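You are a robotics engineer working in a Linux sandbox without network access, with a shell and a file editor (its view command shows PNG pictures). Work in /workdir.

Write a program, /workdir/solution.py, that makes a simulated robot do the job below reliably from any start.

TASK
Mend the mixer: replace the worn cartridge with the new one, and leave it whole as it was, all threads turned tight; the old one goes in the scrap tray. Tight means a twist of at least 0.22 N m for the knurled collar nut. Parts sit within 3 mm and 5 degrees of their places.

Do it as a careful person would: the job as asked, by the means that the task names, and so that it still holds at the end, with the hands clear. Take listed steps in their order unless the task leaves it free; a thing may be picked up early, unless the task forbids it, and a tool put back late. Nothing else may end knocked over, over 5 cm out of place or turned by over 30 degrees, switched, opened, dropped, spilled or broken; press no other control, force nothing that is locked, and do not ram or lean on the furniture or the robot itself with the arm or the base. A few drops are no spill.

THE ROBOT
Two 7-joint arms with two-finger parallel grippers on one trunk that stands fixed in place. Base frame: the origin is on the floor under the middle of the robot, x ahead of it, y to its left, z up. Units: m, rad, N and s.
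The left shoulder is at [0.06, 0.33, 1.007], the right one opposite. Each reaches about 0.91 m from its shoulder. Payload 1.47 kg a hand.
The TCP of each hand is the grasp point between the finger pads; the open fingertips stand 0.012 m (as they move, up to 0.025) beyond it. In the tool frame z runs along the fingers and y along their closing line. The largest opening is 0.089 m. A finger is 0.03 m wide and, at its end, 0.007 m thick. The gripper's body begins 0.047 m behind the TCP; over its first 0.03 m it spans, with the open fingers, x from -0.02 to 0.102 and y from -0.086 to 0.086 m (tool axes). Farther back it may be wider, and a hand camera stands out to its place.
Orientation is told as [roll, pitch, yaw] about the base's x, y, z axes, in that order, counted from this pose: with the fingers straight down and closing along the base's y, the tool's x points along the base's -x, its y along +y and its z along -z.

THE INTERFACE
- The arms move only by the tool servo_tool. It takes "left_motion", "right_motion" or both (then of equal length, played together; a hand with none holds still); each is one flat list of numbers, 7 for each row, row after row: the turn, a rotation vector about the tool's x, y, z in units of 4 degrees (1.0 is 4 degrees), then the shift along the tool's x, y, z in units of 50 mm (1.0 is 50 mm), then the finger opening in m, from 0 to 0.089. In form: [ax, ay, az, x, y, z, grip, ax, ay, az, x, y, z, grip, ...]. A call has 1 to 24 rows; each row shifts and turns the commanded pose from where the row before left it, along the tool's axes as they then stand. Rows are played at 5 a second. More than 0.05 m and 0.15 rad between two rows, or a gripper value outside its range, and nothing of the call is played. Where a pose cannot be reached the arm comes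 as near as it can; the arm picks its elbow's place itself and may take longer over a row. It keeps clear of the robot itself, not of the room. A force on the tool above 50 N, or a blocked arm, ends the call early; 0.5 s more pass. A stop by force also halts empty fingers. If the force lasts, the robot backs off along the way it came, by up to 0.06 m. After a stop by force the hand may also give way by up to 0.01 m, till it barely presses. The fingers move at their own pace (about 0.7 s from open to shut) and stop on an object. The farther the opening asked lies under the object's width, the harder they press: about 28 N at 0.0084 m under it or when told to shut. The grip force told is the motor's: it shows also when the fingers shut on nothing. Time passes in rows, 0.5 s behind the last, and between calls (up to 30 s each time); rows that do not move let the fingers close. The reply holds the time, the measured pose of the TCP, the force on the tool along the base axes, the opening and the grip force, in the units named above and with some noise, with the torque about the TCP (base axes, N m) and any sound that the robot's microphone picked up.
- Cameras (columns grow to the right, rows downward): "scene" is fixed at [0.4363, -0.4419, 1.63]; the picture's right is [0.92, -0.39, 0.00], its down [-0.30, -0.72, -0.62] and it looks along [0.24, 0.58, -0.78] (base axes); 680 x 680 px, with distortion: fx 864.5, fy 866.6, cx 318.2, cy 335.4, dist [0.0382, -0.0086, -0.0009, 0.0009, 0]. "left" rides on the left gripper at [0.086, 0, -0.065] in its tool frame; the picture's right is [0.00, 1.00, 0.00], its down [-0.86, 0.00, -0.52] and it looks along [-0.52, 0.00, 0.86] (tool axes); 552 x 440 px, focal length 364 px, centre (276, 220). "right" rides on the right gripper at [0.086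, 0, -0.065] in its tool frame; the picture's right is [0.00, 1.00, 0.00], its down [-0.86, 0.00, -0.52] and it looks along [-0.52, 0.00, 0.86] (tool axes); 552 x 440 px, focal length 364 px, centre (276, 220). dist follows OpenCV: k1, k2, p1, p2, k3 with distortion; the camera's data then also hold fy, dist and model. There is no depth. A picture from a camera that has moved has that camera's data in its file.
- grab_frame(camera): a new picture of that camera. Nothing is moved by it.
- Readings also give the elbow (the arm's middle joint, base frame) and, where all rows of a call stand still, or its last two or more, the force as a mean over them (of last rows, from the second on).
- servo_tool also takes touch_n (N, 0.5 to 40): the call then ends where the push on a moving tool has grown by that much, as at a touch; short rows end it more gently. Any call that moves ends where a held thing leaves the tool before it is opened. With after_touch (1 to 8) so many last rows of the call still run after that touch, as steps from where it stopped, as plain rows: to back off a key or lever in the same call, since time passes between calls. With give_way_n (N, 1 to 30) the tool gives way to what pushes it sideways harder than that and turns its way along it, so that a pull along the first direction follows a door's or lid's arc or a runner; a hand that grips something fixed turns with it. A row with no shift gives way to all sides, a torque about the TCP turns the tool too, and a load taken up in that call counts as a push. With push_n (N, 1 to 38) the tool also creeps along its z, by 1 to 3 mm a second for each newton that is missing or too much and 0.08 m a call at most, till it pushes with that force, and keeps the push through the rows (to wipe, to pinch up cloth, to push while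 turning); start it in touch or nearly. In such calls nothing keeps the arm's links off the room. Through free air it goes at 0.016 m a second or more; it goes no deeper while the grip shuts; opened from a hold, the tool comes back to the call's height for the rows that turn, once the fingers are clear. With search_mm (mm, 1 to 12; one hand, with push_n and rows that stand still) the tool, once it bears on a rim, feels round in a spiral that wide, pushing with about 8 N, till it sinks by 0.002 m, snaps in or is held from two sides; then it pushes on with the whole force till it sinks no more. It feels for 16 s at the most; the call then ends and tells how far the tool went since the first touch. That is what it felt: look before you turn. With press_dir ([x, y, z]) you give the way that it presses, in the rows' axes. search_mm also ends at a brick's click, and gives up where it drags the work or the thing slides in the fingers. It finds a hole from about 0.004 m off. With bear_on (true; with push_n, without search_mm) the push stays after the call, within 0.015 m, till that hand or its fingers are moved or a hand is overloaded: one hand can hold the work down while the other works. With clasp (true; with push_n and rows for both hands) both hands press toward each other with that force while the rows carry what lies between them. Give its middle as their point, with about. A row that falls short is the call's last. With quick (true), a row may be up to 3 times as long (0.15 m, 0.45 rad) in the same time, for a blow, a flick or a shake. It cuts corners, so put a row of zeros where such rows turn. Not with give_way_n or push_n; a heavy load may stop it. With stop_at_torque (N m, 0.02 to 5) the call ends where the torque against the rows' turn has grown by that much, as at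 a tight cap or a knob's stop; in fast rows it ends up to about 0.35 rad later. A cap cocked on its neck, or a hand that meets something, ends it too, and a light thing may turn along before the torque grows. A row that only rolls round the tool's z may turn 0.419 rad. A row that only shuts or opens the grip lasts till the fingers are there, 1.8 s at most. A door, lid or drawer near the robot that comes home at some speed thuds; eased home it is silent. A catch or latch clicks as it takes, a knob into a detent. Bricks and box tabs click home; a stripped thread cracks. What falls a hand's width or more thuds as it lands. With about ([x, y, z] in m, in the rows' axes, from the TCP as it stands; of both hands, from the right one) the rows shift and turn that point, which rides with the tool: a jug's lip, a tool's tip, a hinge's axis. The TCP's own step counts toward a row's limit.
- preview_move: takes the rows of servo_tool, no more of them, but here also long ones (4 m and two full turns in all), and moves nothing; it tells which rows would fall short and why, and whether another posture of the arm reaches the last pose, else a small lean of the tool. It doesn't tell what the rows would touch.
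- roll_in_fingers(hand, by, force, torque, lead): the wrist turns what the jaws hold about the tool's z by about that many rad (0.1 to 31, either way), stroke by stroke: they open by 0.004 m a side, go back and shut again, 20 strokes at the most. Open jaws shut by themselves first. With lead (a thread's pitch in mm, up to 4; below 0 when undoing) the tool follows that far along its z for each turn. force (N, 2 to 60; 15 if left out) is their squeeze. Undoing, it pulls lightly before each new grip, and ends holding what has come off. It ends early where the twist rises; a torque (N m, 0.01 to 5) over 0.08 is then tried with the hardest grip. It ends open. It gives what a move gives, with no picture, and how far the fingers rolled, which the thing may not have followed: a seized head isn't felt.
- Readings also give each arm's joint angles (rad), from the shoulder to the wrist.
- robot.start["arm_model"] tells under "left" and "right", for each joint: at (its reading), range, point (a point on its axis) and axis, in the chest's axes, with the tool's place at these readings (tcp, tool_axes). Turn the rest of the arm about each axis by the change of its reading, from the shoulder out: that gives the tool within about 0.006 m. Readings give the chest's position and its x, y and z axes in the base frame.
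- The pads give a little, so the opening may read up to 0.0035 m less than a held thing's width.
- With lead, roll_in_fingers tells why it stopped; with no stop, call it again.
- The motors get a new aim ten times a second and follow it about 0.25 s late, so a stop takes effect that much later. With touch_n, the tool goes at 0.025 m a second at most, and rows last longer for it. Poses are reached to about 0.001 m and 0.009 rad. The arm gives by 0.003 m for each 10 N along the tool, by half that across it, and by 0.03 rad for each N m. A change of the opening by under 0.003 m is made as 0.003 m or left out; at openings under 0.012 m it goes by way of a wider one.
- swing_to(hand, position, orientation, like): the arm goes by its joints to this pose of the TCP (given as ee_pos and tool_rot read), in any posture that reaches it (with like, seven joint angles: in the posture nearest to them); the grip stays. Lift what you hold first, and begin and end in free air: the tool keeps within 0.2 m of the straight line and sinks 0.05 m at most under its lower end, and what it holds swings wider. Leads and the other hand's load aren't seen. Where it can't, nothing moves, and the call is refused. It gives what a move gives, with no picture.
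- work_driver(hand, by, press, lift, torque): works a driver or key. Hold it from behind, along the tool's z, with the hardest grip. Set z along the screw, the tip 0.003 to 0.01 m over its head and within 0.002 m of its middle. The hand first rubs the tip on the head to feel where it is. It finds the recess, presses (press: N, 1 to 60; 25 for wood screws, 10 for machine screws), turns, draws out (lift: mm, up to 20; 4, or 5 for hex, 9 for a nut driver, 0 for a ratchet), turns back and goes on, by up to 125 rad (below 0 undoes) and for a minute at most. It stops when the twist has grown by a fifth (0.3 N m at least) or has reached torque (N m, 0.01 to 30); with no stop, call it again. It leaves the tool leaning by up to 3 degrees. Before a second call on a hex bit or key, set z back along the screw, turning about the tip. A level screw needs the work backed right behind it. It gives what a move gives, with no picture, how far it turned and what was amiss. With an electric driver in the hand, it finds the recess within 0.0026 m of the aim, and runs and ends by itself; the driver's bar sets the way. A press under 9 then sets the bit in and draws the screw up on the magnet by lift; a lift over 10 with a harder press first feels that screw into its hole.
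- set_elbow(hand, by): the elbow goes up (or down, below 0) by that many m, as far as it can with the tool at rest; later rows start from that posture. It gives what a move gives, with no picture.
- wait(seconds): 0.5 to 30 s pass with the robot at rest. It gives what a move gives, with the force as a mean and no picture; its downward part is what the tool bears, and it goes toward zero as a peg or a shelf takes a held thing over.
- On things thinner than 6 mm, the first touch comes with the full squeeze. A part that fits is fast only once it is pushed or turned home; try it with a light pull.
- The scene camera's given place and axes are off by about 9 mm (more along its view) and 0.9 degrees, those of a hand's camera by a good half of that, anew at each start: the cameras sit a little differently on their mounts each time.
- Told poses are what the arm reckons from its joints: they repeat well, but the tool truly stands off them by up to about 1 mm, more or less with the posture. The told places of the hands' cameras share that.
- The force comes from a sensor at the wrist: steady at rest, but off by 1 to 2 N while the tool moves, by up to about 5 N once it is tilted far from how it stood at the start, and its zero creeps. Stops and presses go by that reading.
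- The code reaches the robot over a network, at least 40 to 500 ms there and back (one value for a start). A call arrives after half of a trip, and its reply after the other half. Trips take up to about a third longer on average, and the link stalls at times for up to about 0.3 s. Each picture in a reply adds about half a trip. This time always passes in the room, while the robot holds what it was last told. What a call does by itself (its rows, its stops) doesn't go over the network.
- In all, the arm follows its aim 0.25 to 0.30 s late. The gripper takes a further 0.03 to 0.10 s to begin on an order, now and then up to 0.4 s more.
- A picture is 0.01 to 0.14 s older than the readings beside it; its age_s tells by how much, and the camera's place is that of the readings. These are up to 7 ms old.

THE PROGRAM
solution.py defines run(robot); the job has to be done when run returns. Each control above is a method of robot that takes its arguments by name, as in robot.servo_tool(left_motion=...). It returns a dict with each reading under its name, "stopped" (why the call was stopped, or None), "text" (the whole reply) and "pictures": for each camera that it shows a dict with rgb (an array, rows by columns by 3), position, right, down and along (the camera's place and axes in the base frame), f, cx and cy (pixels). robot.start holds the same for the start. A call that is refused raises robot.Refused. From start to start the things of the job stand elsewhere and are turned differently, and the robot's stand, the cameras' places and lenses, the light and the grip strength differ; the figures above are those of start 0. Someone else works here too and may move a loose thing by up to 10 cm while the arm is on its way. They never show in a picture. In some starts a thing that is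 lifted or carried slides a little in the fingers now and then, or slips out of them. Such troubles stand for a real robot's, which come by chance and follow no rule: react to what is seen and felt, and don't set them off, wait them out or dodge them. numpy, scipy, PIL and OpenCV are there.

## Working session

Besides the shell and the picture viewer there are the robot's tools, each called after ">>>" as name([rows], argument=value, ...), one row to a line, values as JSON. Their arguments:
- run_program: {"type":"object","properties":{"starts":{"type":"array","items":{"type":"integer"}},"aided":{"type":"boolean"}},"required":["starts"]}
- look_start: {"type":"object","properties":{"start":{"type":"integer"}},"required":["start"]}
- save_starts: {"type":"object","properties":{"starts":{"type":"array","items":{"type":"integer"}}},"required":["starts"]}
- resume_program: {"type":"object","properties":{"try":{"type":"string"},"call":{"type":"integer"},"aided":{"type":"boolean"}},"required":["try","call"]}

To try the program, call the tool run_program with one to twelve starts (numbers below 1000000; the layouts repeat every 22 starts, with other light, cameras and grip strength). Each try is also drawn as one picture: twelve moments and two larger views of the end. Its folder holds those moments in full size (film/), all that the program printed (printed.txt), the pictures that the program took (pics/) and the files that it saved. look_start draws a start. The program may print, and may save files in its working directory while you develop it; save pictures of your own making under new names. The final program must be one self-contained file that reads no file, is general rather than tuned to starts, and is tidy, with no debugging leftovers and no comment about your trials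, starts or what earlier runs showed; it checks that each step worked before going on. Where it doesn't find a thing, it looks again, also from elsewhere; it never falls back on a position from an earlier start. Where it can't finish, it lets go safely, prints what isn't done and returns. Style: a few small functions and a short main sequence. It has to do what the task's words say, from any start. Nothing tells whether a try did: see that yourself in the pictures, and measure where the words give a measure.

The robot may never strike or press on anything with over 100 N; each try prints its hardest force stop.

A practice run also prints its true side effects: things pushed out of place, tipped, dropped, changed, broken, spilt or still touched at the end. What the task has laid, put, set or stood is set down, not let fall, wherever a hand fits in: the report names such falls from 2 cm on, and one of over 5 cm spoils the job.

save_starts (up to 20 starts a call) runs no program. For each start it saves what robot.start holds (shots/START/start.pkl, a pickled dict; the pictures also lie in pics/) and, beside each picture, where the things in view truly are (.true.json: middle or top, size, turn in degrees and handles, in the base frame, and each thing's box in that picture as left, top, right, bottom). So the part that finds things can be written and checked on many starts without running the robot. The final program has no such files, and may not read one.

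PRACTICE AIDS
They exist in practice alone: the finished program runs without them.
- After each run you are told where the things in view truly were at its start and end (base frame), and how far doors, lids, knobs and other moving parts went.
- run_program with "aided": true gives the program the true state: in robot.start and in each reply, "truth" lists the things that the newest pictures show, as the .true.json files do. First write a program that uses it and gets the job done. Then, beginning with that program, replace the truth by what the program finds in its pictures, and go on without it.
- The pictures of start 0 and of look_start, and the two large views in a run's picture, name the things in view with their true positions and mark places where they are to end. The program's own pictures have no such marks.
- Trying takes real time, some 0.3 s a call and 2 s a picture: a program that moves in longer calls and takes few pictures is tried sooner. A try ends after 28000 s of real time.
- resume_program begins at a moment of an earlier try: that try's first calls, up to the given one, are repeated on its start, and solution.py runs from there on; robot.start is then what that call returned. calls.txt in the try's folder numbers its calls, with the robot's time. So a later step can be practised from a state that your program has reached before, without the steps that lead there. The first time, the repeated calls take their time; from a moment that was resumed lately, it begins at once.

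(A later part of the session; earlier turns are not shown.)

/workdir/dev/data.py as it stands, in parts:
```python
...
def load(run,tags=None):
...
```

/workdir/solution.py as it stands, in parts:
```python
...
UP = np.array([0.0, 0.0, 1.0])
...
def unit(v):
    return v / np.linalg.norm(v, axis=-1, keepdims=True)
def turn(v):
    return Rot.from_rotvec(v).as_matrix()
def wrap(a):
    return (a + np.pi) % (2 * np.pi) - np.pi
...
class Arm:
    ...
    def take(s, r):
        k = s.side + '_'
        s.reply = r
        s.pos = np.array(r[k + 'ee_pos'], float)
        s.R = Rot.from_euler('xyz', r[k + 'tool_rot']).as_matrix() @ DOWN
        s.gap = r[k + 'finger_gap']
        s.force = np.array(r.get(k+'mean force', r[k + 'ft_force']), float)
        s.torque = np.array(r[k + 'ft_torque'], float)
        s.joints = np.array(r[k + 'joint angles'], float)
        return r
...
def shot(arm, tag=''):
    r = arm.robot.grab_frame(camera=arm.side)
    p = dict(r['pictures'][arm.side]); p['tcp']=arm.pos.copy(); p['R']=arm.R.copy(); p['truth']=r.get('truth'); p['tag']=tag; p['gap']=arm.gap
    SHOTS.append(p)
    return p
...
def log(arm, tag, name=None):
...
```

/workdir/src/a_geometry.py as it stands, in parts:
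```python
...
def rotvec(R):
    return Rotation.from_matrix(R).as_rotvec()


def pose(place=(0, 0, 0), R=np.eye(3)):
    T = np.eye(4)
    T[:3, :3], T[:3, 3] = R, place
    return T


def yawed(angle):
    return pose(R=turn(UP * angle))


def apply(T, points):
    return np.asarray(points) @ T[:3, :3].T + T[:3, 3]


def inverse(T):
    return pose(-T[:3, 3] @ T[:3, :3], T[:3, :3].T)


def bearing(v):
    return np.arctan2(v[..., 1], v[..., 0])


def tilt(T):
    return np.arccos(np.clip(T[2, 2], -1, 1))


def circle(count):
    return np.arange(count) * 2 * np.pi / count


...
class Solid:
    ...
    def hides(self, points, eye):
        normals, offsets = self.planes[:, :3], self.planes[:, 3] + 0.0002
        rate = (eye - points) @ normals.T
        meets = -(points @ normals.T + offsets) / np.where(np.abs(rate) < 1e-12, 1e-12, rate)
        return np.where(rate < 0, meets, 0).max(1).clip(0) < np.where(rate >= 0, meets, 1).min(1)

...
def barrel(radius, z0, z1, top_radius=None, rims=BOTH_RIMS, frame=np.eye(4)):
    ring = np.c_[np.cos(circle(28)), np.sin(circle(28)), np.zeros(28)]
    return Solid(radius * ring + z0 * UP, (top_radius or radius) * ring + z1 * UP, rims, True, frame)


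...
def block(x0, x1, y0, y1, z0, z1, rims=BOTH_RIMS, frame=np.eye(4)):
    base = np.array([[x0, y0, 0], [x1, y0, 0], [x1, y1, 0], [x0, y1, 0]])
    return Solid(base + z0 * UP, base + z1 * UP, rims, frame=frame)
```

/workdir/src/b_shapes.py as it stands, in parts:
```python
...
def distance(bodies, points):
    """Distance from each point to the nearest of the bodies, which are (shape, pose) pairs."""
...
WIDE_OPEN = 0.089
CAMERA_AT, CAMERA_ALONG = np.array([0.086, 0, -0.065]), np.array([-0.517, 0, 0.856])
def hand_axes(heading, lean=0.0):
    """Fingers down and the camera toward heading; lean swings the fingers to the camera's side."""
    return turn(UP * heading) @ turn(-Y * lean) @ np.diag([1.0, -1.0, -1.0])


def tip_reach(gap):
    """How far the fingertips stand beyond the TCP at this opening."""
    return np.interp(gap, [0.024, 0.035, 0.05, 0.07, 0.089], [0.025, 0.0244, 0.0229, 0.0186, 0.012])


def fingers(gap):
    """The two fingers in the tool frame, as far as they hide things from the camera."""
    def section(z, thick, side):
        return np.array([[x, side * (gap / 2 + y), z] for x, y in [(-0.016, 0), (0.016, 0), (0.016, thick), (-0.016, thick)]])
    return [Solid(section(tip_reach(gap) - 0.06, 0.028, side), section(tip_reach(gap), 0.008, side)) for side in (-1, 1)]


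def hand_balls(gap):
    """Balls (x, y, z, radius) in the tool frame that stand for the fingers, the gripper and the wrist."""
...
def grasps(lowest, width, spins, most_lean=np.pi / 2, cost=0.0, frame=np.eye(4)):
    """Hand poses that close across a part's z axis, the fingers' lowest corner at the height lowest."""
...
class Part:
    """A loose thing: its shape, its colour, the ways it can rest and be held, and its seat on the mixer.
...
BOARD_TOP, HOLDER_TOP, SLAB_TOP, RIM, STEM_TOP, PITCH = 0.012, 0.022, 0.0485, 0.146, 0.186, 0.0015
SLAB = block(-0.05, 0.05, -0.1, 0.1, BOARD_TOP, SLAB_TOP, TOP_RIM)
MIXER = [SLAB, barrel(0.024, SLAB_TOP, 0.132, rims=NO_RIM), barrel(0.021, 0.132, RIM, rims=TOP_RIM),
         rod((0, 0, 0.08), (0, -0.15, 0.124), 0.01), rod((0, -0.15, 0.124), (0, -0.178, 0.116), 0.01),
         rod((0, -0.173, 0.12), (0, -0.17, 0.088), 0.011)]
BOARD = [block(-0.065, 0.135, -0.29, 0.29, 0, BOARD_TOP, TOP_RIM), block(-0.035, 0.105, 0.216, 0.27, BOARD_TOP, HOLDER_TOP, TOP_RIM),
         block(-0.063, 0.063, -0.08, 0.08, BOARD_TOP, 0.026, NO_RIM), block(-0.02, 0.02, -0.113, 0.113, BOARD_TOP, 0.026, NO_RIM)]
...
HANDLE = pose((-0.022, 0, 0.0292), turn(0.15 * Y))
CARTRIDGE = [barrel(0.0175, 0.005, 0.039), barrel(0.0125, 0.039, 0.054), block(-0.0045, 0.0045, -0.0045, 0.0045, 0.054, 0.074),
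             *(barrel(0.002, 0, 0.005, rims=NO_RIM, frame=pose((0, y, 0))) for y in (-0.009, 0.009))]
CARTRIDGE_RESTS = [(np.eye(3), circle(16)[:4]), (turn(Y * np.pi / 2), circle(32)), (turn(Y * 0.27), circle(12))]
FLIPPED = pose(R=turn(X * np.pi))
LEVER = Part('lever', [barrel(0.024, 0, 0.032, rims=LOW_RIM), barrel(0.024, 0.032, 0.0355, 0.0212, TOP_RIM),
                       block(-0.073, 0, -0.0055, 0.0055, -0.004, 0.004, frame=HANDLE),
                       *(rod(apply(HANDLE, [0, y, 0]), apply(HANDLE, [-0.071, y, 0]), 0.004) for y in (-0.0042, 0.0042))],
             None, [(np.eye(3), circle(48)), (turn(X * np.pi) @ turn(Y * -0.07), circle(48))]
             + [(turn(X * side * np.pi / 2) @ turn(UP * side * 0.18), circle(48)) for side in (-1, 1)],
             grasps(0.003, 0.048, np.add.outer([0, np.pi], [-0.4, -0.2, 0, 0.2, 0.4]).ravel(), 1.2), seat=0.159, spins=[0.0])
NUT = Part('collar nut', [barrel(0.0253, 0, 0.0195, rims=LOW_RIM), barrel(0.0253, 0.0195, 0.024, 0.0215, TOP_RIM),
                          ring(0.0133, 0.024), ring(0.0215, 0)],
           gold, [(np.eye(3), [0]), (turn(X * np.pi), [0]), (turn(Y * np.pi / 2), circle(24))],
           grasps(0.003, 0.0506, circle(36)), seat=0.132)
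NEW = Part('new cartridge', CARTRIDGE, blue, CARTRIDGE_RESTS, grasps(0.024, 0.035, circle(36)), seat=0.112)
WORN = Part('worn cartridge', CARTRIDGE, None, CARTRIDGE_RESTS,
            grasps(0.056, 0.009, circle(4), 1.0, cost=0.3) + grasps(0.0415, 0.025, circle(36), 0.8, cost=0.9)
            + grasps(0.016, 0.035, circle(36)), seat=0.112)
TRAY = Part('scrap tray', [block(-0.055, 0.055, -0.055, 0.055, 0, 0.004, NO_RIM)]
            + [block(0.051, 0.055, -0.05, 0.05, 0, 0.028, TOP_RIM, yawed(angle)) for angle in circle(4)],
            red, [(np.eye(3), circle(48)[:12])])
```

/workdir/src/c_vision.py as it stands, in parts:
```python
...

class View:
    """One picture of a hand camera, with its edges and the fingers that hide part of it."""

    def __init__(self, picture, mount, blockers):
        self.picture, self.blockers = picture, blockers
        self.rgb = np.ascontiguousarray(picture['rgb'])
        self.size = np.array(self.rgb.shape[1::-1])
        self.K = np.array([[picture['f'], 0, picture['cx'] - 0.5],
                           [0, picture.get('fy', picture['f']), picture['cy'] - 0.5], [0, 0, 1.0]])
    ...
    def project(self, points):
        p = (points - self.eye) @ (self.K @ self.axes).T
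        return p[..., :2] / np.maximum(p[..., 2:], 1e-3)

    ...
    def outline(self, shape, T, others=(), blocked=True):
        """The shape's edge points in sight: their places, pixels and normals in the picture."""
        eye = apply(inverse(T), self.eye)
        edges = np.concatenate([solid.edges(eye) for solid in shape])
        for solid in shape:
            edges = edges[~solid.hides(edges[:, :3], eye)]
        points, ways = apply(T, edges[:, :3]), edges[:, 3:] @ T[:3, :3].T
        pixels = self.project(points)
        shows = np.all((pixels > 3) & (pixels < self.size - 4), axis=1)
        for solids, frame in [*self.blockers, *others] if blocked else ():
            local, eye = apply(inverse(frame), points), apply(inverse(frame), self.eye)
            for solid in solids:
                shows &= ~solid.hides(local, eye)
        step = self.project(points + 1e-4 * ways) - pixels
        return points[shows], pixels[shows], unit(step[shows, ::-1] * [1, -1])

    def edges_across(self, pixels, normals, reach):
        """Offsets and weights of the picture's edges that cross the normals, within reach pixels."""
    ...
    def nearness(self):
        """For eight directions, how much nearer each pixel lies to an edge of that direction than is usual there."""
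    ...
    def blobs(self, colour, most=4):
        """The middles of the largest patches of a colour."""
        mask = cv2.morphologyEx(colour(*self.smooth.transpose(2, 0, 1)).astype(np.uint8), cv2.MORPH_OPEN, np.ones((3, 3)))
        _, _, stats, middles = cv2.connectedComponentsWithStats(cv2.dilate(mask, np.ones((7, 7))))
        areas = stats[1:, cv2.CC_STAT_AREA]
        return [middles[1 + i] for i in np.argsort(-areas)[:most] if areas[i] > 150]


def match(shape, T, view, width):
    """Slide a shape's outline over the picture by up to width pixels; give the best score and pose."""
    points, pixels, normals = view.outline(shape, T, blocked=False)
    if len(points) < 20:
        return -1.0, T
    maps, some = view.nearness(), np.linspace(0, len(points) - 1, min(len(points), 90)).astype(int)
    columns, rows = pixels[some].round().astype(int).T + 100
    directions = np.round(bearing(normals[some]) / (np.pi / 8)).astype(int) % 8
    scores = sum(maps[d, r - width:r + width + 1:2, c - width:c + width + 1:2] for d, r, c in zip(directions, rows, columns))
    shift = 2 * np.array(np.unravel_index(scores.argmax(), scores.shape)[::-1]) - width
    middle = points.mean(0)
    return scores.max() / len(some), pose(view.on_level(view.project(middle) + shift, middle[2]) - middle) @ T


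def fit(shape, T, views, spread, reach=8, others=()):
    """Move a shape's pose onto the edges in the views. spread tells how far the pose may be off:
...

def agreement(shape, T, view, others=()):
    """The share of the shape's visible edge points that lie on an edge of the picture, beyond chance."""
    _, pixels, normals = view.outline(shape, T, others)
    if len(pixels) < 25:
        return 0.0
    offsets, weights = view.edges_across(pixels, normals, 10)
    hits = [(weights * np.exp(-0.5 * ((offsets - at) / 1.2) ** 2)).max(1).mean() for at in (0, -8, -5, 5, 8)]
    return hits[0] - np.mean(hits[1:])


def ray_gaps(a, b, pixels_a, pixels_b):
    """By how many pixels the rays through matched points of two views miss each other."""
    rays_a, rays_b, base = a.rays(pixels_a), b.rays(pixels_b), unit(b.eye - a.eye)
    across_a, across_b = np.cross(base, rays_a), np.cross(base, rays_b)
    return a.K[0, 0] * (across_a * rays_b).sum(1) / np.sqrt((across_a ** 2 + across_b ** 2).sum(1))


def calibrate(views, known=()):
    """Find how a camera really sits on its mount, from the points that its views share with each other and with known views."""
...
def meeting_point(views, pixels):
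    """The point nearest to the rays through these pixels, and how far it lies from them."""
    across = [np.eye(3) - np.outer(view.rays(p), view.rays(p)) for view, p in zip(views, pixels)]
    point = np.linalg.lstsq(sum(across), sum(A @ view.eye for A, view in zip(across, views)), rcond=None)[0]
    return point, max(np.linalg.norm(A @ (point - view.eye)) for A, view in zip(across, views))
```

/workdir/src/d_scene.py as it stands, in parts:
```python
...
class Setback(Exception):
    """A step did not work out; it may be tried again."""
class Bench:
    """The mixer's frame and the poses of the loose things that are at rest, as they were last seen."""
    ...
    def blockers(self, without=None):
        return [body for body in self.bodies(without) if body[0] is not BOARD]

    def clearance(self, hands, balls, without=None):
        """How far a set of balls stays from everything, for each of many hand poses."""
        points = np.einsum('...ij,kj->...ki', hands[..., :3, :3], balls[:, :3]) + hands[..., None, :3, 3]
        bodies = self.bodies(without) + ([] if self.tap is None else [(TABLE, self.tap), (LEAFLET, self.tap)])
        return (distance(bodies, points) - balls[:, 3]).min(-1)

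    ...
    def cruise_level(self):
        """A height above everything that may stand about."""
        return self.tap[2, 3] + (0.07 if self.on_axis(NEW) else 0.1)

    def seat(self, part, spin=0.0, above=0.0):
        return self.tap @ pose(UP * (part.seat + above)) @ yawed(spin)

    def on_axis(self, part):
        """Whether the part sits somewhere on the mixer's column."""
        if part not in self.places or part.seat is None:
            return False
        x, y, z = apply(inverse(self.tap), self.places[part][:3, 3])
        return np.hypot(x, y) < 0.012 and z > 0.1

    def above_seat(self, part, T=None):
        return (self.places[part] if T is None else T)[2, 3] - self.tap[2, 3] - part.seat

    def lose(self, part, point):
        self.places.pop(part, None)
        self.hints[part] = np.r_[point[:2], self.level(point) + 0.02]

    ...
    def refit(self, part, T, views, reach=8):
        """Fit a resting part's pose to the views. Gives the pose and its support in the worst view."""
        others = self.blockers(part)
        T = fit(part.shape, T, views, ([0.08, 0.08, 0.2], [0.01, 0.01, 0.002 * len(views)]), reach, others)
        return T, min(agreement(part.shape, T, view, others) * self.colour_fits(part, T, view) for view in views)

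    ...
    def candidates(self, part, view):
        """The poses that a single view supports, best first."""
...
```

View /tmp/m.png

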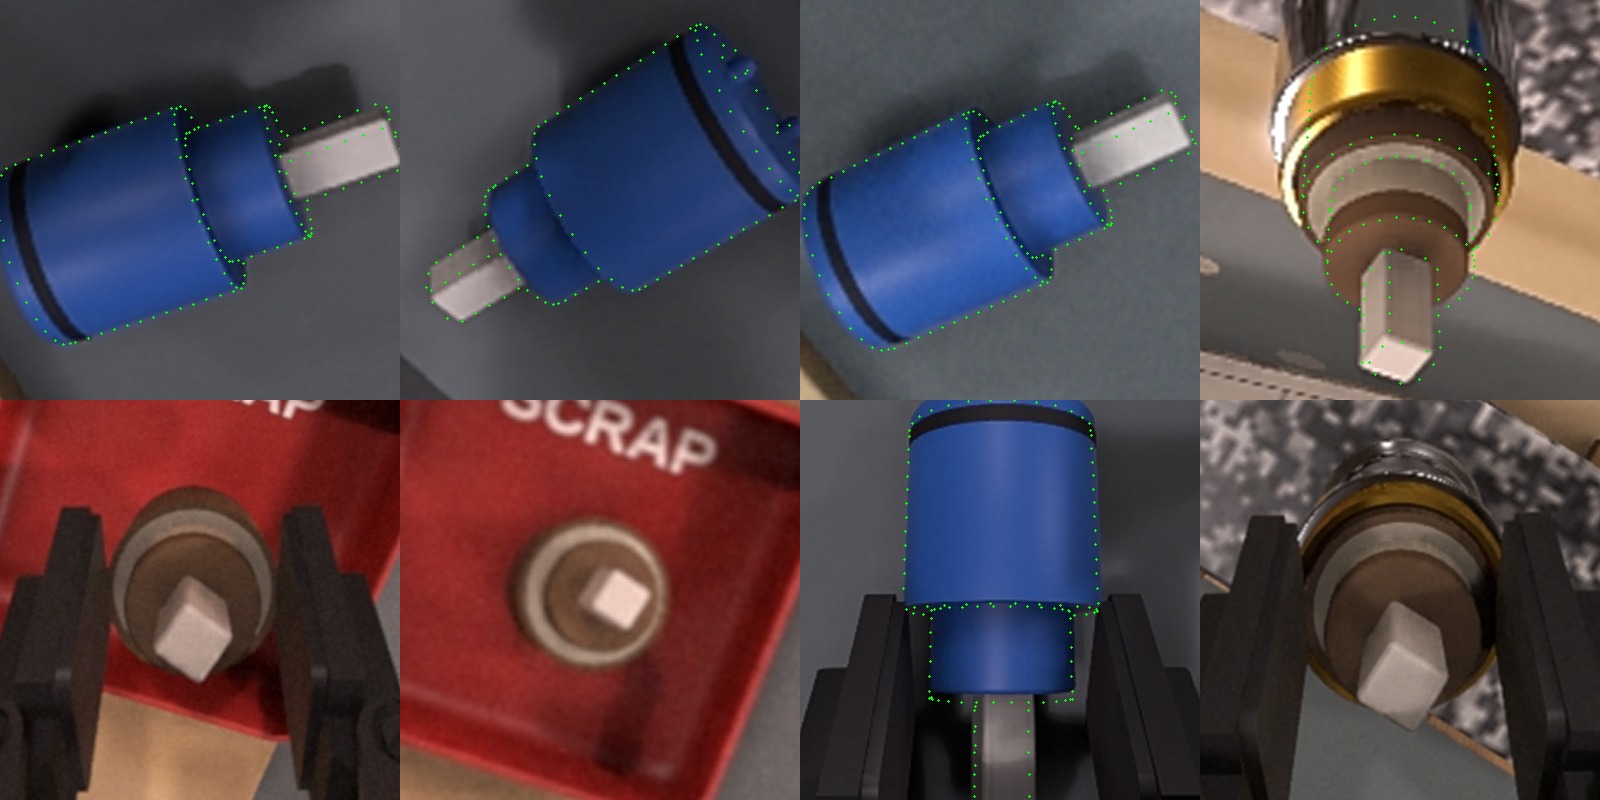

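```bash
cd /workdir; python3 - <<'E'
s=open('src/b_shapes.py').read()
a=s.index('CARTRIDGE = '); b=s.index('CARTRIDGE_RESTS')
s=s[:a]+'''CARTRIDGE = [barrel(0.0174, 0.004, 0.04), barrel(0.0123, 0.04, 0.0537), block(-0.0043, 0.0043, -0.0043, 0.0043, 0.0537, 0.074),
             ring(0.0175, 0.0083), ring(0.0175, 0.011),
             *(barrel(0.002, 0, 0.004, rims=NO_RIM, frame=pose((0, y, 0))) for y in (-0.009, 0.009))]
'''+s[b:]
s=s.replace("WORN = Part('worn cartridge', CARTRIDGE, None","WORN = Part('worn cartridge', CARTRIDGE + [barrel(0.0155, 0.04, 0.043)], None").replace("grasps(0.0415, 0.025, circle(36), 0.8, cost=0.9)\n            + grasps(0.016","grasps(0.016").replace("grasps(0.024, 0.035, circle(36))","grasps(0.025, 0.035, circle(36))")
open('src/b_shapes.py','w').write(s)
s=open('src/c_vision.py').read()
a=s.index('def agreement'); b=s.index('def ray_gaps')
s=s[:a]+'''def balanced(normals):
    """Weights that add up to one and keep long straight edges from outvoting the rest."""
    directions = np.round(bearing(normals) / (np.pi / 8)).astype(int) % 8
    weights = 1 / (np.bincount(directions, minlength=8)[directions] + len(normals) / 32)
    return weights / weights.sum(), directions


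def agreement(shape, T, view, others=()):
    """The share of the shape's visible edge points that lie on an edge of the picture, beyond chance."""
    _, pixels, normals = view.outline(shape, T, others)
    if len(pixels) < 25:
        return 0.0
    offsets, weights = view.edges_across(pixels, normals, 10)
    hits = [(weights * np.exp(-0.5 * ((offsets - at) / 1.2) ** 2)).max(1) @ balanced(normals)[0] for at in (0, -8, -5, 5, 8)]
    whole = len(own_edges(shape, apply(inverse(T), view.eye)))
    return (hits[0] - np.mean(hits[1:])) * min(1, len(pixels) / (0.6 * whole))


'''+s[b:]
s=s.replace('''        eye = apply(inverse(T), self.eye)
        edges = np.concatenate([solid.edges(eye) for solid in shape])
        for solid in shape:
            edges = edges[~solid.hides(edges[:, :3], eye)]
''','''        edges = own_edges(shape, apply(inverse(T), self.eye))
''').replace('''class View:''','''def own_edges(shape, eye):
    """A shape's edge points and directions, less those that it hides itself."""
    edges = np.concatenate([solid.edges(eye) for solid in shape])
    for solid in shape:
        edges = edges[~solid.hides(edges[:, :3], eye)]
    return edges


class View:''')
a=s.index("    maps, some ="); b=s.index("    shift = 2")
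s=s[:a]+'''    maps, (weights, directions) = view.nearness(), balanced(normals)
    columns, rows = pixels.round().astype(int).T + 100
    scores = sum(weight * maps[d, r - width:r + width + 1:2, c - width:c + width + 1:2]
                 for weight, d, r, c in zip(weights.astype(np.float32), directions, rows, columns))
'''+s[b:].replace("scores.max() / len(some)","scores.max()")
s=s.replace("    if len(points) < 20:\n        return -1.0, T","    if len(points) < 40:\n        return -1.0, T")
open('src/c_vision.py','w').write(s)
E
cat > src/e_arm.py <<'E'

# ---------------------------------------------------------------- moving

Hold = namedtuple('Hold', 'part pose width')


def posture(shoulder, hands):
    """For hand poses and an upright elbow: how well inside its limits the arm is (below 0: outside) and the wrist's roll."""
    z, flange = hands[..., :3, 2], hands[..., :3, 3] - 0.247 * hands[..., :3, 2]
    forearm = unit((flange - shoulder) * [1, 1, 0]) - 0.3 * UP
    for _ in range(4):
        offset = unit(forearm - z * (forearm * z).sum(-1, keepdims=True))
        wrist = flange - 0.076 * offset - shoulder
        span, level = np.linalg.norm(wrist, axis=-1), unit(wrist * [1, 1, 0])
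        dip = np.arccos(np.clip((span ** 2 + 0.351 ** 2 - 0.298 ** 2) / (2 * span * 0.351), -1, 1)) + 0.22
        slope = (np.arcsin(wrist[..., 2] / span) - dip)[..., None]
        forearm = level * np.cos(slope) + UP * np.sin(slope)
    bend = np.arccos(np.clip((forearm * z).sum(-1), -1, 1))
    swivel = np.arccos(np.clip((unit(np.cross(forearm, z)) * np.cross(UP, level)).sum(-1), -1, 1))
    roll = np.arctan2(-(offset * hands[..., :3, 1]).sum(-1), (offset * hands[..., :3, 0]).sum(-1))
    return np.min([(0.642 - span) * 10, (span - 0.24) * 10, bend - 0.3, 2.7 - bend, 2.0 - swivel], axis=0), roll


def raised(hands, heights):
    hands = np.array(np.broadcast_to(hands, np.broadcast_shapes(np.shape(hands), np.shape(heights) + (4, 4))))
    hands[..., 2, 3] += heights
    return hands


def upper_hull(values):
    """The lowest concave curve over a row of values."""
    n = np.arange(len(values))
    i, j, k = np.meshgrid(n, n, n, indexing='ij')
    between = values[i] + (values[j] - values[i]) * (k - i) / np.maximum(j - i, 1)
    return np.where((i <= k) & (k <= j), between, -np.inf).max((0, 1))


def glide(start, goal, extra_turns=0, step=0.04, count=None):
    """Hand poses on the straight way from start to goal, both included."""
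    z0, z1 = start[:3, 2], goal[:3, 2]
    swing = unit(np.cross(z0, z1)) * np.arccos(np.clip(z0 @ z1, -1, 1))
    roll = bearing((turn(swing) @ start[:3, :3]).T @ goal[:3, 0]) + 2 * np.pi * extra_turns
    way = goal[:3, 3] - start[:3, 3]
    count = count or int(np.ceil(max(np.linalg.norm(way) / step, (np.linalg.norm(swing) + abs(roll)) / 0.13, 1)))
    return np.array([pose(start[:3, 3] + s * way, turn(s * swing) @ start[:3, :3] @ turn(UP * s * roll))
                     for s in np.linspace(0, 1, count + 1)])


class Arm:
    """One arm with its camera: readings, moves that keep clear of the bench, and what the hand holds."""

    def __init__(self, robot, side, bench):
        self.robot, self.side, self.bench = robot, side, bench
        self.sign = 1 if side == 'left' else -1
        self.shoulder = np.array(robot.start['chest position']) + robot.start['arm_model'][side]['point'][0]
        self.grip, self.hold, self.mount = WIDE_OPEN, None, np.zeros(6)
        self.read(robot.start)

    def read(self, reply):
        def value(name):
            return np.array(reply[f'{self.side}_{name}'], float)
        self.T = pose(value('ee_pos'), Rotation.from_euler('xyz', value('tool_rot')).as_matrix() @ np.diag([-1.0, 1, -1]))
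        self.gap, self.torque = float(value('finger_gap')), value('ft_torque')
        self.force = value('mean force' if f'{self.side}_mean force' in reply else 'ft_force')
        self.roll = -self.sign * value('joint angles')[6]

    def play(self, steps, **options):
        """Play steps of (turn, shift) in the tool's axes. True if something stopped them."""
        rows = np.c_[np.array(steps, float) / np.repeat([np.radians(4), 0.05], 3), np.full(len(steps), self.grip)]
        for first in range(0, len(rows), 24):
            reply = self.robot.servo_tool(**{f'{self.side}_motion': rows[first:first + 24].ravel().tolist()}, **options)
            self.read(reply)
            self.check_hold()
            if reply['stopped']:
                return True
        return False

    def check_hold(self):
        if self.hold and self.gap < self.hold.width - 0.005:
            part, self.hold = self.hold.part, None
            self.bench.lose(part, self.T[:3, 3])
            self.jaws(WIDE_OPEN if self.room(self.T, WIDE_OPEN) > 0.005 else 0.04)
            raise Setback(f'the {part.name} slipped out of the fingers')

    def follow(self, hands, **options):
        steps = [inverse(a) @ b for a, b in zip(hands, hands[1:])]
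        return self.play([np.r_[rotvec(step[:3, :3]), step[:3, 3]] for step in steps], **options)

    def move(self, goal, step=0.03, **options):
        return self.follow(glide(self.T, goal, step=step), **options)

    def settle(self, goal):
        for _ in range(3):
            off = inverse(self.T) @ goal
            if np.linalg.norm(off[:3, 3]) < 0.0005 and np.linalg.norm(rotvec(off[:3, :3])) < 0.01:
                break
            self.move(goal)

    def spin(self, angle, step=0.4, advance=0.0, **options):
        """Roll about the tool's own z, advancing along it."""
        count = int(np.ceil(abs(angle) / step))
        return self.play([np.array([0, 0, angle, 0, 0, advance]) / count] * count, **options)

    def rest(self, rows=3, **options):
        return self.play(np.zeros((rows, 6)), **options)

    def jaws(self, opening):
        self.grip = float(min(opening, WIDE_OPEN))
        self.rest(1)

    def look(self):
        self.rest(1)
        picture = self.robot.grab_frame(camera=self.side)['pictures'][self.side]
        return View(picture, self.mount, [(fingers(self.gap), self.T)])

    def balls(self, gap=None):
        balls = hand_balls(self.gap if gap is None else gap)
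        if self.hold:
            corners = apply(self.hold.pose, self.hold.part.corners[::2])
            balls = np.r_[balls, np.c_[corners, np.zeros(len(corners))]]
        return balls

    def room(self, hands, gap=None, without=None):
        return self.bench.clearance(hands, self.balls(gap), without)

    def ease(self, hands):
        """How well inside the arm's limits these hand poses lie; below 0 they are out of reach."""
        margin, roll = posture(self.shoulder, hands)
        return np.minimum(margin, 2.7 - np.abs(roll))

    def arch(self, start, goal, roll):
        """A way from start to goal that rises just enough to clear everything, and the wrist's roll at its end."""
        rolls = np.unwrap(posture(self.shoulder, glide(start, goal))[1])
        end = roll + wrap(rolls[0] - roll) + rolls[-1] - rolls[0]
        turns = -round(end / (2 * np.pi))
        line, balls = glide(start, goal, turns), self.balls()
        line = glide(start, goal, turns, count=max(len(line), int(np.linalg.norm(goal[:3, 3] - start[:3, 3]) / 0.02), 3))
        lifts = np.arange(0, 0.3, 0.0125)
        lowest = (line[:, 2, :3] @ balls[:, :3].T - balls[:, 3]).min(1) + line[:, 2, 3]
        floor = self.bench.cruise_level() if self.bench.tap is not None else -np.inf
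        clear = (self.room(raised(line, lifts[:, None])) > 0.02) & (lowest + lifts[:, None] > floor)
        line = raised(line, upper_hull(lifts[clear.argmax(0)]))
        hands = np.concatenate([glide(start, line[0], step=0.02), line[1:-1], glide(line[-1], goal, step=0.02)])
        return hands, end + 2 * np.pi * turns

    def route(self, goal):
        """Hand poses from here to goal that are in reach and clear, or None."""
        here = self.T
        between = pose(self.shoulder + [0.42, -0.08 * self.sign, 0.03], hand_axes(0))
        room, reach = min(self.room(np.array([here, goal])).min() - 0.002, 0.012), min(posture(self.shoulder, here)[0] - 0.05, -0.02)
        for stops in ([], [here @ pose(-0.08 * UP)], [pose(here[:3, 3], goal[:3, :3])], [pose(goal[:3, 3], here[:3, :3])],
                      [between], [here @ pose(-0.1 * UP), between, goal @ pose(-0.08 * UP)]):
            hands, roll = [here], self.roll
            for stop in stops + [goal]:
                leg, roll = self.arch(hands[-1], stop, roll)
                hands += list(leg[1:])
            if posture(self.shoulder, np.array(hands))[0].min() > reach and self.room(np.array(hands)).min() > room:
                return hands
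        return None

    def travel(self, goal):
        hands = self.route(goal)
        if hands is None:
            raise Setback('there is no clear way for the arm')
        kept = hands[:1]
        for hand, following in zip(hands[1:], hands[2:] + [None]):
            skip = None if following is None else inverse(kept[-1]) @ following
            if skip is None or np.linalg.norm(skip[:3, 3]) > 0.041 or np.linalg.norm(rotvec(skip[:3, :3])) > 0.14:
                kept += list(glide(kept[-1], hand, step=0.045)[1:])
        stopped = self.follow(kept)
        off = inverse(self.T) @ goal
        if stopped or np.linalg.norm(off[:3, 3]) > 0.015 or np.linalg.norm(rotvec(off[:3, :3])) > 0.1:
            raise Setback('the arm did not arrive')

    def withdraw(self):
        self.travel(pose(self.shoulder + [0.33, 0.05 * self.sign, 0.1], hand_axes(0)))

    def look_at(self, target, far, unlike=None):
        """Take a picture of a point from about far away; with unlike, from another side than that view."""
        options = [(heading, lean, far * more) for heading in circle(18) for lean in (-0.5, -0.2, 0.1, 0.35, 0.6, 0.85) for more in (1, 1.3, 1.7)]
        hands = np.array([pose(target, hand_axes(h, lean)) @ pose(-CAMERA_AT - CAMERA_ALONG * d) for h, lean, d in options])
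        eyes = hands[:, :3, 3] + hands[:, :3, :3] @ CAMERA_AT
        _, leans, fars = np.array(options).T
        cost = 0.15 * np.abs(posture(self.shoulder, hands)[1] - self.roll) + np.abs(leans - 0.15) + 2 * np.log(fars / far)
        if unlike is not None:
            cost += 6 * (0.6 - np.linalg.norm(unit(eyes - target) - unit(unlike.eye - target), axis=1)).clip(0)
        sight = target + np.linspace(0.15, 1, 30)[:, None, None] * (eyes - target)
        if self.bench.tap is not None and np.linalg.norm(target[:2] - self.bench.tap[:2, 3]) > 0.03:
            cost += 1.5 * (distance(self.bench.blockers()[:1], sight).min(0) < 0.02)
        usable = (self.ease(hands) > 0.02) & (self.room(hands) > 0.035)
        for i in [i for i in np.argsort(cost) if usable[i]][:8]:
            if self.route(hands[i]) is not None:
                self.travel(hands[i])
                return self.look()
        raise Setback('there is no place to look from')

E
cat > src/f_skills.py <<'E'

# ---------------------------------------------------------------- finding things

WHOLE = (MIXER[:2] + MIXER[3:4] + BOARD[:1]
         + [barrel(0.0253, NUT.seat, NUT.seat + 0.0195, rims=LOW_RIM), barrel(0.024, LEVER.seat, LEVER.seat + 0.032, rims=NO_RIM),
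            barrel(0.024, LEVER.seat + 0.032, LEVER.seat + 0.0355, 0.0212, TOP_RIM)])


def spot_mixer(views):
    """The mixer's rough frame from two views, by its golden nut and its outline, or None."""
    found = []
    for pixels in itertools.product(*(view.blobs(gold) for view in views)):
        nut, miss = meeting_point(views, pixels)
        if miss < 0.015:
            guesses = [pose(nut - UP * (NUT.seat + 0.012)) @ yawed(angle) for angle in circle(90)]
            _, T = max((match(WHOLE, T, views[0], 24) for T in guesses), key=lambda entry: entry[0])
            fits = [fit(WHOLE, T, [view], ([0.02, 0.02, 0.05], 0.02), 12) for view in views[:1]]
            found.append((agreement(WHOLE, fits[0], views[0]), pose(fits[0][:3, 3]) @ yawed(bearing(fits[0][:3, 0]))))
    support, T = max(found, key=lambda entry: entry[0], default=(0, None))
    return T if support > SEEN else None


def survey(arm):
    """Find the mixer, learn how the arm's camera is mounted, and measure where the mixer stands."""
    bench, views = arm.bench, []
    for ahead, aside in [(0.62, -0.2), (0.62, 0.1), (0.62, -0.5), (0.45, -0.2), (0.7, -0.3)]:
        for heading in (2.3, -2.3):
            target = arm.shoulder + [ahead, aside, -0.18]
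            arm.travel(pose(target, hand_axes(bearing(target - arm.shoulder) + heading, -0.1)) @ pose(-CAMERA_AT - CAMERA_ALONG * 0.4))
            views.append(arm.look())
        bench.tap = spot_mixer(views[-2:])
        if bench.tap is not None:
            break
    else:
        raise Setback('the mixer is nowhere to be seen')
    bench.places = {part: bench.seat(part) for part in (LEVER, NUT)}
    nut, out = apply(bench.tap, UP * (NUT.seat + 0.012)), bearing(bench.tap[:3, 3] - arm.shoulder)
    for heading, lean in [(-2.3, -0.55), (-0.9, 0.35), (0.9, 0.35)]:
        arm.travel(pose(nut, hand_axes(out + heading, lean)) @ pose(-CAMERA_AT - CAMERA_ALONG * 0.25))
        views.append(arm.look())
    for heading in (2.36, 0.79, -0.79, -2.36):
        arm.travel(pose(nut + UP * 0.1, hand_axes(out + heading)))
        views.append(arm.look())
    arm.mount = calibrate(views)
    T = bench.tap
    for reach in (20, 8):
        T = fit(WHOLE, T, views[-9:], ([1e-4, 1e-4, 0.05], 0.02), reach)
    T = fit(WHOLE[4:] + [SLAB], T, views[-4:], ([1e-4, 1e-4, 0.01], [0.002, 0.002, 1e-4]), 4)
    if np.median([agreement(WHOLE, T, view) for view in views[-9:]]) < SEEN:
        bench.tap = None
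        raise Setback('the mixer could not be measured')
    bench.tap = T
    bench.places = {LEVER: bench.refit(LEVER, bench.seat(LEVER), views[-7:], 4)[0], NUT: bench.seat(NUT), WORN: bench.seat(WORN)}
    for part in (NEW, TRAY):
        sightings = [T for view in views[-9:-7] for T in bench.candidates(part, view)[:1]]
        if sightings:
            bench.places[part] = sightings[0]
    return views


def sweep(bench, part):
    """Points to look at for a part: where it was last, then ever farther round it."""
    last = apply(bench.places[part], part.middle) if part in bench.places else bench.hints.get(part, apply(bench.tap, [-0.05, 0.2, 0.03]))
    points = [apply(bench.tap, [x, y, 0.03]) for x in (-0.1, 0.07) for y in np.arange(-0.4, 0.6, 0.16)]
    return [last, last] + sorted(points, key=lambda point: np.linalg.norm(point - last))


def locate(arm, part):
    """Find a part in two pictures from different sides, searching the bench if need be. Gives those views."""
    bench, first = arm.bench, None
    for point in sweep(bench, part):
        try:
            first = arm.look_at(point, 0.27, unlike=first)
            guesses = bench.candidates(part, first)
            while guesses:
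                second = arm.look_at(apply(guesses[0], part.middle), 0.22, unlike=first)
                guesses += bench.candidates(part, second) if bench.refit(part, guesses[0], [first, second])[1] < SURE else []
                T, support = max((bench.refit(part, T, [first, second]) for T in guesses), key=lambda entry: entry[1])
                if support > SEEN:
                    bench.places[part] = T
                    return [first, second]
                break
        except Setback:
            if arm.hold:
                raise
    bench.lose(part, sweep(bench, part)[0])
    raise Setback(f'the {part.name} is nowhere to be seen')


def inspect(arm):
    """See how the held part sits in the fingers now. Gives its pose in the base frame."""
    part, held, width = arm.hold
    view, others, R = arm.look(), arm.bench.blockers(), arm.T[:3, :3]
    down, pivot = unit(-UP + R[:, 1] * R[2, 1]), arm.T @ pose(UP * (tip_reach(width) - 0.008))
    spread = ([0.01, 0.15, 0.01] if part is not LEVER else [0.05, 0.15, 0.1], [0.004, 0.001, 0.004], R)
    best, support = arm.T @ held, 0.0
    for swings in ([0], [-0.2, 0.2], [-0.4, 0.4, -0.7, 0.7]):
        for swing, slide in itertools.product(swings, np.arange(0, 0.016, 0.003)):
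            guess = pose(down * slide) @ pivot @ pose(R=turn(Y * swing)) @ inverse(pivot) @ arm.T @ held
            T = fit(part.shape, guess, [view], spread, 10, others)
            score = agreement(part.shape, T, view, others) - slide - 0.05 * abs(swing)
            if score > support:
                best, support = T, score
        if support > SURE:
            break
    if support > LIKELY:
        arm.hold = Hold(part, inverse(arm.T) @ best, width)
    return arm.T @ arm.hold.pose


# ---------------------------------------------------------------- taking and putting

def placings(arm, held, width, goals):
    """Hand poses that bring a part held like this to one of the goal poses, and their costs."""
    hands = np.array(goals) @ inverse(held)
    cost = np.full(len(hands), np.inf)
    ease = np.minimum(arm.ease(hands), arm.ease(raised(hands, 0.055)))
    fine = ease > 0
    if fine.any():
        room = np.min([arm.bench.clearance(hands[fine], hand_balls(gap)[48:]) for gap in (width + 0.016,)], axis=0)
        tips = arm.bench.clearance(hands[fine], hand_balls(width + 0.016)[:48])
        lean = np.arccos(np.clip(-hands[fine, 2, 2], -1, 1))
        cost[fine] = np.where((room > 0.006) & (tips > 0.0005), 0.5 * lean + 30 * (0.025 - room).clip(0) + 2 * (0.25 - ease[fine]).clip(0), np.inf)
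    return hands, cost


def back_off(hand, gap, level):
    """The pose back along the fingers from which a grasp is approached."""
    rise = level - (hand[2, 3] + tip_reach(gap) * hand[2, 2])
    return hand @ pose(-UP * np.clip(rise / max(-hand[2, 2], 0.3), 0.06, 0.11))


def choose_grasps(arm, part, goals):
    """The grasps, best first, with which the arm can take a part where it lies and bring it to a goal."""
    bench, T = arm.bench, arm.bench.places.pop(part)
    found = []
    try:
        for grasp in part.grasps:
            hand = T @ grasp.pose
            if hand[2, 2] < -0.35 and abs(hand[2, 1]) < 0.5:
                found.append((grasp, hand, back_off(hand, grasp.width, bench.cruise_level())))
        hands, befores = (np.array([entry[i] for entry in found]).reshape(-1, 4, 4) for i in (1, 2))
        ease = np.min([arm.ease(h) for h in (hands, befores, raised(hands, 0.045))], axis=0)
        options = []
        for (grasp, hand, before), margin in zip(found, ease):
            if margin > 0:
                cost = grasp.cost + np.arccos(np.clip(-hand[2, 2], -1, 1)) + 2 * abs(hand[2, 1]) + 2 * max(0.25 - margin, 0)
                options.append((cost + 0.03 * abs(posture(arm.shoulder, hand)[1] - arm.roll), grasp, hand, before))
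        ranked = []
        for cost, grasp, hand, before in sorted(options, key=lambda option: option[0]):
            if len(ranked) >= 5 and cost > ranked[4][0]:
                break
            way = glide(before, hand, count=5)
            balls = np.r_[hand_balls(grasp.width + 0.02), hand_balls(grasp.width)[:12]]
            room = bench.clearance(way, balls).min()
            if room > 0.001:
                cost += 30 * max(0.012 - room, 0) + placings(arm, inverse(grasp.pose), grasp.width, goals)[1].min()
                if np.isfinite(cost):
                    ranked = sorted(ranked + [(cost, grasp)], key=lambda entry: entry[0])
    finally:
        bench.places[part] = T
    return [grasp for _, grasp in ranked[:5]]


def close_on(arm, width):
    """Shut the fingers on a thing and let the hand give way to it. Gives the shift that this took."""
    arm.rest()
    unloaded, before = arm.force, arm.T[:3, 3]
    arm.jaws(0)
    if not width - 0.004 < arm.gap < width + 0.005:
        found = arm.gap
        arm.jaws(width + 0.02)
        raise Setback(f'the fingers closed to {found * 1000:.0f} mm instead of {width * 1000:.0f} mm')
    for _ in range(3):
        arm.rest()
        push = arm.T[:3, 1] * ((arm.force - unloaded) @ arm.T[:3, 1])
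        if np.linalg.norm(push) < 2:
            break
        arm.move(pose(push * 0.00022) @ arm.T)
    return arm.T[:3, 3] - before


def take(arm, part, goals, views=()):
    """Pick a part up from where it was last seen, in a way that suits one of the goal poses."""
    bench = arm.bench
    for grasp in choose_grasps(arm, part, goals):
        before = back_off(bench.places[part] @ grasp.pose, grasp.width, bench.cruise_level())
        if arm.route(before) is not None:
            break
    else:
        raise Setback(f'the {part.name} cannot be taken as it lies')
    arm.travel(before)
    T = bench.places[part]
    if views:
        T, support = bench.refit(part, T, [*views, arm.look()], 6)
        if support < LIKELY:
            raise Setback(f'the {part.name} is no longer where it was')
    arm.jaws(grasp.width + 0.02)
    hand = T @ grasp.pose
    arm.move(hand @ pose(-UP * 0.05))
    if arm.move(hand, step=0.005, touch_n=4) and np.linalg.norm(arm.T[:3, 3] - hand[:3, 3]) > 0.005:
        arm.move(before)
        raise Setback(f'the fingers met something on their way to the {part.name}')
    arm.settle(pose(arm.T[:3, 2] * ((arm.T[:3, 3] - hand[:3, 3]) @ arm.T[:3, 2])) @ hand)
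    try:
        close_on(arm, grasp.width)
    except Setback:
        arm.move(before)
        raise
    rise = 0.02 if not bench.on_axis(part) else (RIM if part.shape[0] is CARTRIDGE[0] else STEM_TOP) + 0.008 + bench.tap[2, 3] - T[2, 3]
    held = inverse(arm.T) @ bench.places.pop(part)
    arm.hold = Hold(part, pose(-Y * apply(held, apply(grasp.pose, UP * 0.015))[1]) @ inverse(arm.T) @ T, grasp.width)
    lift(arm, max(rise, 0.02))


def lift(arm, rise):
    """Lift what the hand holds, but not by force."""
    start = arm.T
    top = raised(start, rise)
    for _ in range(3):
        if not arm.move(top, step=0.004, touch_n=7):
            return
    arm.move(start, step=0.004, touch_n=7)
    part = arm.hold.part
    release(arm)
    raise Setback(f'the {part.name} does not lift off')


def release(arm):
    """Open the fingers and draw the hand back along them."""
    part, held, width = arm.hold
    arm.hold = None
    arm.bench.places[part] = arm.T @ held
    arm.jaws(width + 0.016)
    top = (apply(held, part.corners)[:, 2]).min()
    arm.move(arm.T @ pose(-UP * np.clip(tip_reach(width) - top + 0.012, 0.03, 0.065)), step=0.015)


def hover(arm, goals, above):
    """Carry the held part to just over the best of the goal poses, and set it straight there. Gives that goal."""
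    inspect(arm)
    hands, costs = placings(arm, arm.hold.pose, arm.hold.width, goals)
    costs += 0.05 * np.abs(posture(arm.shoulder, hands)[1] - arm.roll)
    for i in [i for i in np.argsort(costs) if np.isfinite(costs[i])][:6]:
        if arm.route(raised(hands[i], above + 0.012)) is not None:
            break
    else:
        raise Setback(f'the {arm.hold.part.name} cannot be brought to its place as it is held')
    arm.travel(raised(hands[i], above + 0.012))
    over = raised(goals[i], above)
    for _ in range(3):
        T = inspect(arm)
        arm.move(over @ inverse(arm.hold.pose), step=0.01)
        arm.settle(over @ inverse(arm.hold.pose))
        if np.linalg.norm((T - over)[:2, 3]) < 0.003 and tilt(inverse(T) @ over) < 0.06:
            break
    return goals[i]


def set_down(arm, goals):
    """Put the held part down gently at one of the goal poses."""
    part = arm.hold.part
    hover(arm, goals, 0.03)
    if not arm.move(raised(arm.T, -0.042), step=0.003, touch_n=2.5):
        arm.move(raised(arm.T, 0.042))
        raise Setback(f'there is nothing under the {part.name} to set it on')
    release(arm)


def bare(bench, point, view):
    """Whether the picture shows plain table round a point."""
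    ring = [point + radius * turn(UP * angle)[:, 0] for radius in np.linspace(0.005, 0.06, 12) for angle in circle(40)]
    pixels = view.project(np.array(ring))
    if (pixels < 2).any() or (pixels > view.size - 3).any():
        return False
    columns, rows = pixels.astype(int).T
    colours = view.smooth[rows, columns]
    tints = colours / colours.sum(1, keepdims=True).clip(0.05)
    odd = (np.abs(tints - np.median(tints, axis=0)).max(1) > 0.04) | (view.tensor[rows, columns][:, ::2].sum(1) > view.grain + 6)
    return odd.mean() < 0.08


def parking(arm, part, rests=None):
    """Poses in which a part may wait on a free piece of the table, beside the board."""
    bench = arm.bench
    spots = [apply(bench.tap, [x, y, 0]) for y in (0.37, 0.44) for x in (-0.08, 0.0, 0.06)]
    others = [(p.shape, T) for p, T in bench.places.items() if p is not part]
    room = distance(others, np.array(spots) + UP * 0.01).clip(0, 0.11)
    spot = spots[np.argmax(room - 0.001 * np.arange(len(spots)))]
    return [pose(spot) @ yawed(angle) @ rest for rest in rests or part.rests[0][:1] for angle in circle(24)]


def insert(arm, above, inside):
    """Lower the held part onto the mixer's axis till it bears, at most inside over its seat, and let go."""
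    bench, part = arm.bench, arm.hold.part
    goal = hover(arm, seats(bench, part), above)
    arm.move(raised(arm.T, bench.seat(part)[2, 3] - 0.004 - goal[2, 3] - above), step=0.003, touch_n=4)
    for _ in range(3):
        if bench.above_seat(part, inspect(arm)) < inside:
            return
        arm.rest(push_n=8, search_mm=5, press_dir=(-arm.T[2, :3]).tolist())
    if bench.above_seat(part, inspect(arm)) >= inside:
        lift(arm, above)
        raise Setback(f'the {part.name} does not go in')


def seats(bench, part):
    """The poses on the mixer at which the fingers can let a part go."""
    above = {NEW: 0.012, NUT: 0.007, LEVER: 0.0}[part]
    return [bench.seat(part, spin, above) for spin in part.spins]

E
cat > src/g_job.py <<'E'

# ---------------------------------------------------------------- the job

def over_axis(arm, z, roll):
    """The upright hand pose on the mixer's axis, at a height over the table and with this roll of the wrist."""
    return pose(apply(arm.bench.tap, UP * z), hand_axes(bearing(arm.bench.tap[:3, 3] - arm.shoulder) - roll))


def reach_round(arm, tips, width, roll):
    """Bring the open fingers down round the mixer's column, so that shut their tips are at the height tips."""
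    hand = over_axis(arm, tips + tip_reach(width), roll)
    arm.travel(over_axis(arm, STEM_TOP + 0.048, roll))
    arm.jaws(width + 0.016)
    arm.settle(pose([*hand[:2, 3], arm.T[2, 3]], hand[:3, :3]))
    if arm.move(hand, step=0.005, touch_n=4) and arm.T[2, 3] > hand[2, 3] + 0.004:
        leave_column(arm)
        raise Setback('the fingers met something on the mixer')


def leave_column(arm):
    arm.move(raised(arm.T, arm.bench.tap[2, 3] + STEM_TOP + 0.045 - arm.T[2, 3]), step=0.02)


def grip_nut(arm, above, roll):
    """Turn the open hand to this roll and take hold of the nut anew. The grip also shows where the axis is."""
    arm.jaws(NUT_WIDTH + 0.014)
    hand = over_axis(arm, NUT.seat + above + 0.003 + tip_reach(NUT_WIDTH), roll)
    if abs(roll - posture(arm.shoulder, arm.T)[1]) > 0.1:
        arm.spin(roll - posture(arm.shoulder, arm.T)[1])
    arm.settle(hand)
    close_on(arm, NUT_WIDTH)
    across = arm.T[:3, 1] * [1, 1, 0]
    arm.bench.tap = pose(0.5 * across * ((arm.T - hand)[:3, 3] @ across)) @ arm.bench.tap


def unscrew(arm):
    """Turn the nut off its thread; the hand ends up holding it clear of the stem."""
    bench = arm.bench
    above = float(np.clip(bench.above_seat(NUT), 0, 0.007))
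    reach_round(arm, NUT.seat + above + 0.003, NUT_WIDTH, STROKE / 2 - np.pi / 2)
    grip_nut(arm, above, STROKE / 2 - np.pi / 2)
    for _ in range(12):
        grip_nut(arm, above, STROKE / 2)
        arm.spin(-STROKE, advance=-PITCH * STROKE / (2 * np.pi))
        above = min(above + PITCH * STROKE / (2 * np.pi), 0.008)
        bench.places[NUT] = bench.seat(NUT, above=above)
        if above > 0.005 and comes_off(arm):
            arm.hold = Hold(NUT, inverse(arm.T) @ raised(bench.places.pop(NUT), PULL), NUT_WIDTH)
            return lift(arm, STEM_TOP + 0.008 - NUT.seat - above - PULL)
    arm.jaws(NUT_WIDTH + 0.014)
    leave_column(arm)
    raise Setback('the collar nut does not come off')


def comes_off(arm):
    """Try the gripped thing with a light pull."""
    arm.rest()
    start, before = arm.T, arm.force[2]
    held_back = arm.move(raised(start, PULL), step=0.001, touch_n=4)
    if not held_back:
        arm.rest()
    return not held_back and arm.T[2, 3] - start[2, 3] > PULL / 2 and arm.force[2] > before - 3 and arm.force[2] > -8


def screw_on(arm):
    """Run the nut down its thread and tighten it."""
    bench = arm.bench
    left_over = bench.above_seat(NUT)
    reach_round(arm, NUT.seat + 0.004, NUT_WIDTH, -STROKE / 2 + np.pi / 2)
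    grip_nut(arm, 0.001, -STROKE / 2 + np.pi / 2)
    for _ in range(14):
        grip_nut(arm, 0.001, -STROKE / 2)
        pace = 0.25 if left_over > 0.004 else 0.1
        stopped = arm.spin(STROKE, step=pace, push_n=4, stop_at_torque=0.17)
        left_over = min(left_over, 0.0065) - PITCH * STROKE / (2 * np.pi)
        if stopped and tighten(arm):
            break
    else:
        stopped = False
    arm.jaws(NUT_WIDTH + 0.014)
    leave_column(arm)
    bench.places[NUT] = bench.seat(NUT)
    if not stopped:
        raise Setback('the collar nut does not get tight')


def tighten(arm):
    """Turn on slowly with a fresh grip. True if the nut takes the full torque."""
    grip_nut(arm, 0.001, min(posture(arm.shoulder, arm.T)[1], STROKE / 2 - 0.5))
    unloaded = arm.torque[2]
    for _ in range(3):
        if not arm.spin(0.4, step=0.02, stop_at_torque=max(TORQUE - (arm.torque[2] - unloaded), 0.05)):
            return False
        if arm.torque[2] - unloaded > TORQUE - 0.03:
            return True
    return False


def key_in(arm):
    """Turn the cartridge in the bore till its pins drop into their holes, then set its stem square to the mixer."""
    bench = arm.bench
    reach_round(arm, NEW.seat + 0.046, 0.025, -2.0)
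    close_on(arm, 0.025)
    stopped = arm.spin(4.0, step=0.06, push_n=4, stop_at_torque=0.08)
    arm.jaws(0.04)
    square = [roll for roll in bearing(bench.tap[:3, 3] - arm.shoulder) - bearing(bench.tap[:3, 0]) + np.arange(-4, 5) * np.pi / 2]
    roll = min(square, key=lambda roll: abs(roll - np.clip(arm.roll, -1.5, 1.5)))
    hand = over_axis(arm, NEW.seat + 0.06 + tip_reach(0), roll)
    arm.move(raised(arm.T, hand[2, 3] - arm.T[2, 3]))
    arm.spin(roll - posture(arm.shoulder, arm.T)[1] + 1e-3)
    arm.settle(hand)
    try:
        if not stopped:
            raise Setback('the pins of the new cartridge find no holes')
        close_on(arm, 0.009)
        arm.jaws(0.03)
    finally:
        leave_column(arm)
    bench.places[NEW] = bench.seat(NEW)


def measure(arm, part):
    """Look at a part on the mixer from two sides. Gives its height over its seat and its turn."""
    bench, views = arm.bench, []
    arm.jaws(WIDE_OPEN)
    for roll in np.array([1.6, -1.6]) * (1 if arm.roll > 0 else -1):
        arm.travel(over_axis(arm, 0.245, roll))
        views.append(arm.look())
    others, spread = bench.blockers(part), ([0.02, 0.02, 0.05], [0.001, 0.001, 0.002])
    fits = [fit(part.shape, bench.seat(part, above=above), views, spread, 6, others) for above in (0, 0.003, 0.006, 0.01)]
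    support, T = max(((np.mean([agreement(part.shape, T, view, others) for view in views]), T) for T in fits), key=lambda entry: entry[0])
    if support < LIKELY:
        bench.lose(part, bench.seat(part)[:3, 3])
        raise Setback(f'the {part.name} does not show on the mixer')
    bench.places[part] = T
    return bench.above_seat(part), bearing((inverse(bench.tap) @ T)[:3, 0])


def fetch(arm, part, goals, eyes=None):
    """Have the part in the hand: look for it and pick it up, unless it is held already."""
    if arm.hold is None:
        take(arm, part, goals, locate(eyes or arm, part))


def take_lever_off(left):
    if left.hold is None:
        views = () if left.bench.on_axis(LEVER) else locate(left, LEVER)
        if not left.bench.on_axis(LEVER):
            return
        take(left, LEVER, parking(left, LEVER), views)
    set_down(left, parking(left, LEVER))


def take_nut_off(left):
    if left.hold is None:
        if not left.bench.on_axis(NUT):
            locate(left, NUT)
        if not left.bench.on_axis(NUT):
            return
        unscrew(left)
    set_down(left, parking(left, NUT))


def in_tray(bench, part):
    x, y, z = apply(inverse(bench.places[TRAY]) @ bench.places[part], part.middle)
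    return max(abs(x), abs(y)) < 0.042 and z < 0.046


def scrap_worn(left, right, known):
    bench = left.bench
    if right.hold is None:
        if not right.mount.any():
            left.withdraw()
            views = [right.look_at(apply(bench.tap, [0, -0.05, 0.05]), 0.3)]
            views += [right.look_at(apply(bench.tap, [0.03, y, 0.05]), far, views[-1]) for y, far in ((-0.1, 0.2), (0, 0.25))]
            right.mount = calibrate(views, known)
        locate(right, TRAY)
        views = () if bench.on_axis(WORN) else locate(right, WORN)
        if not in_tray(bench, WORN):
            take(right, WORN, tray_places(bench), views)
    if right.hold:
        set_down(right, tray_places(bench))
        right.jaws(WIDE_OPEN)
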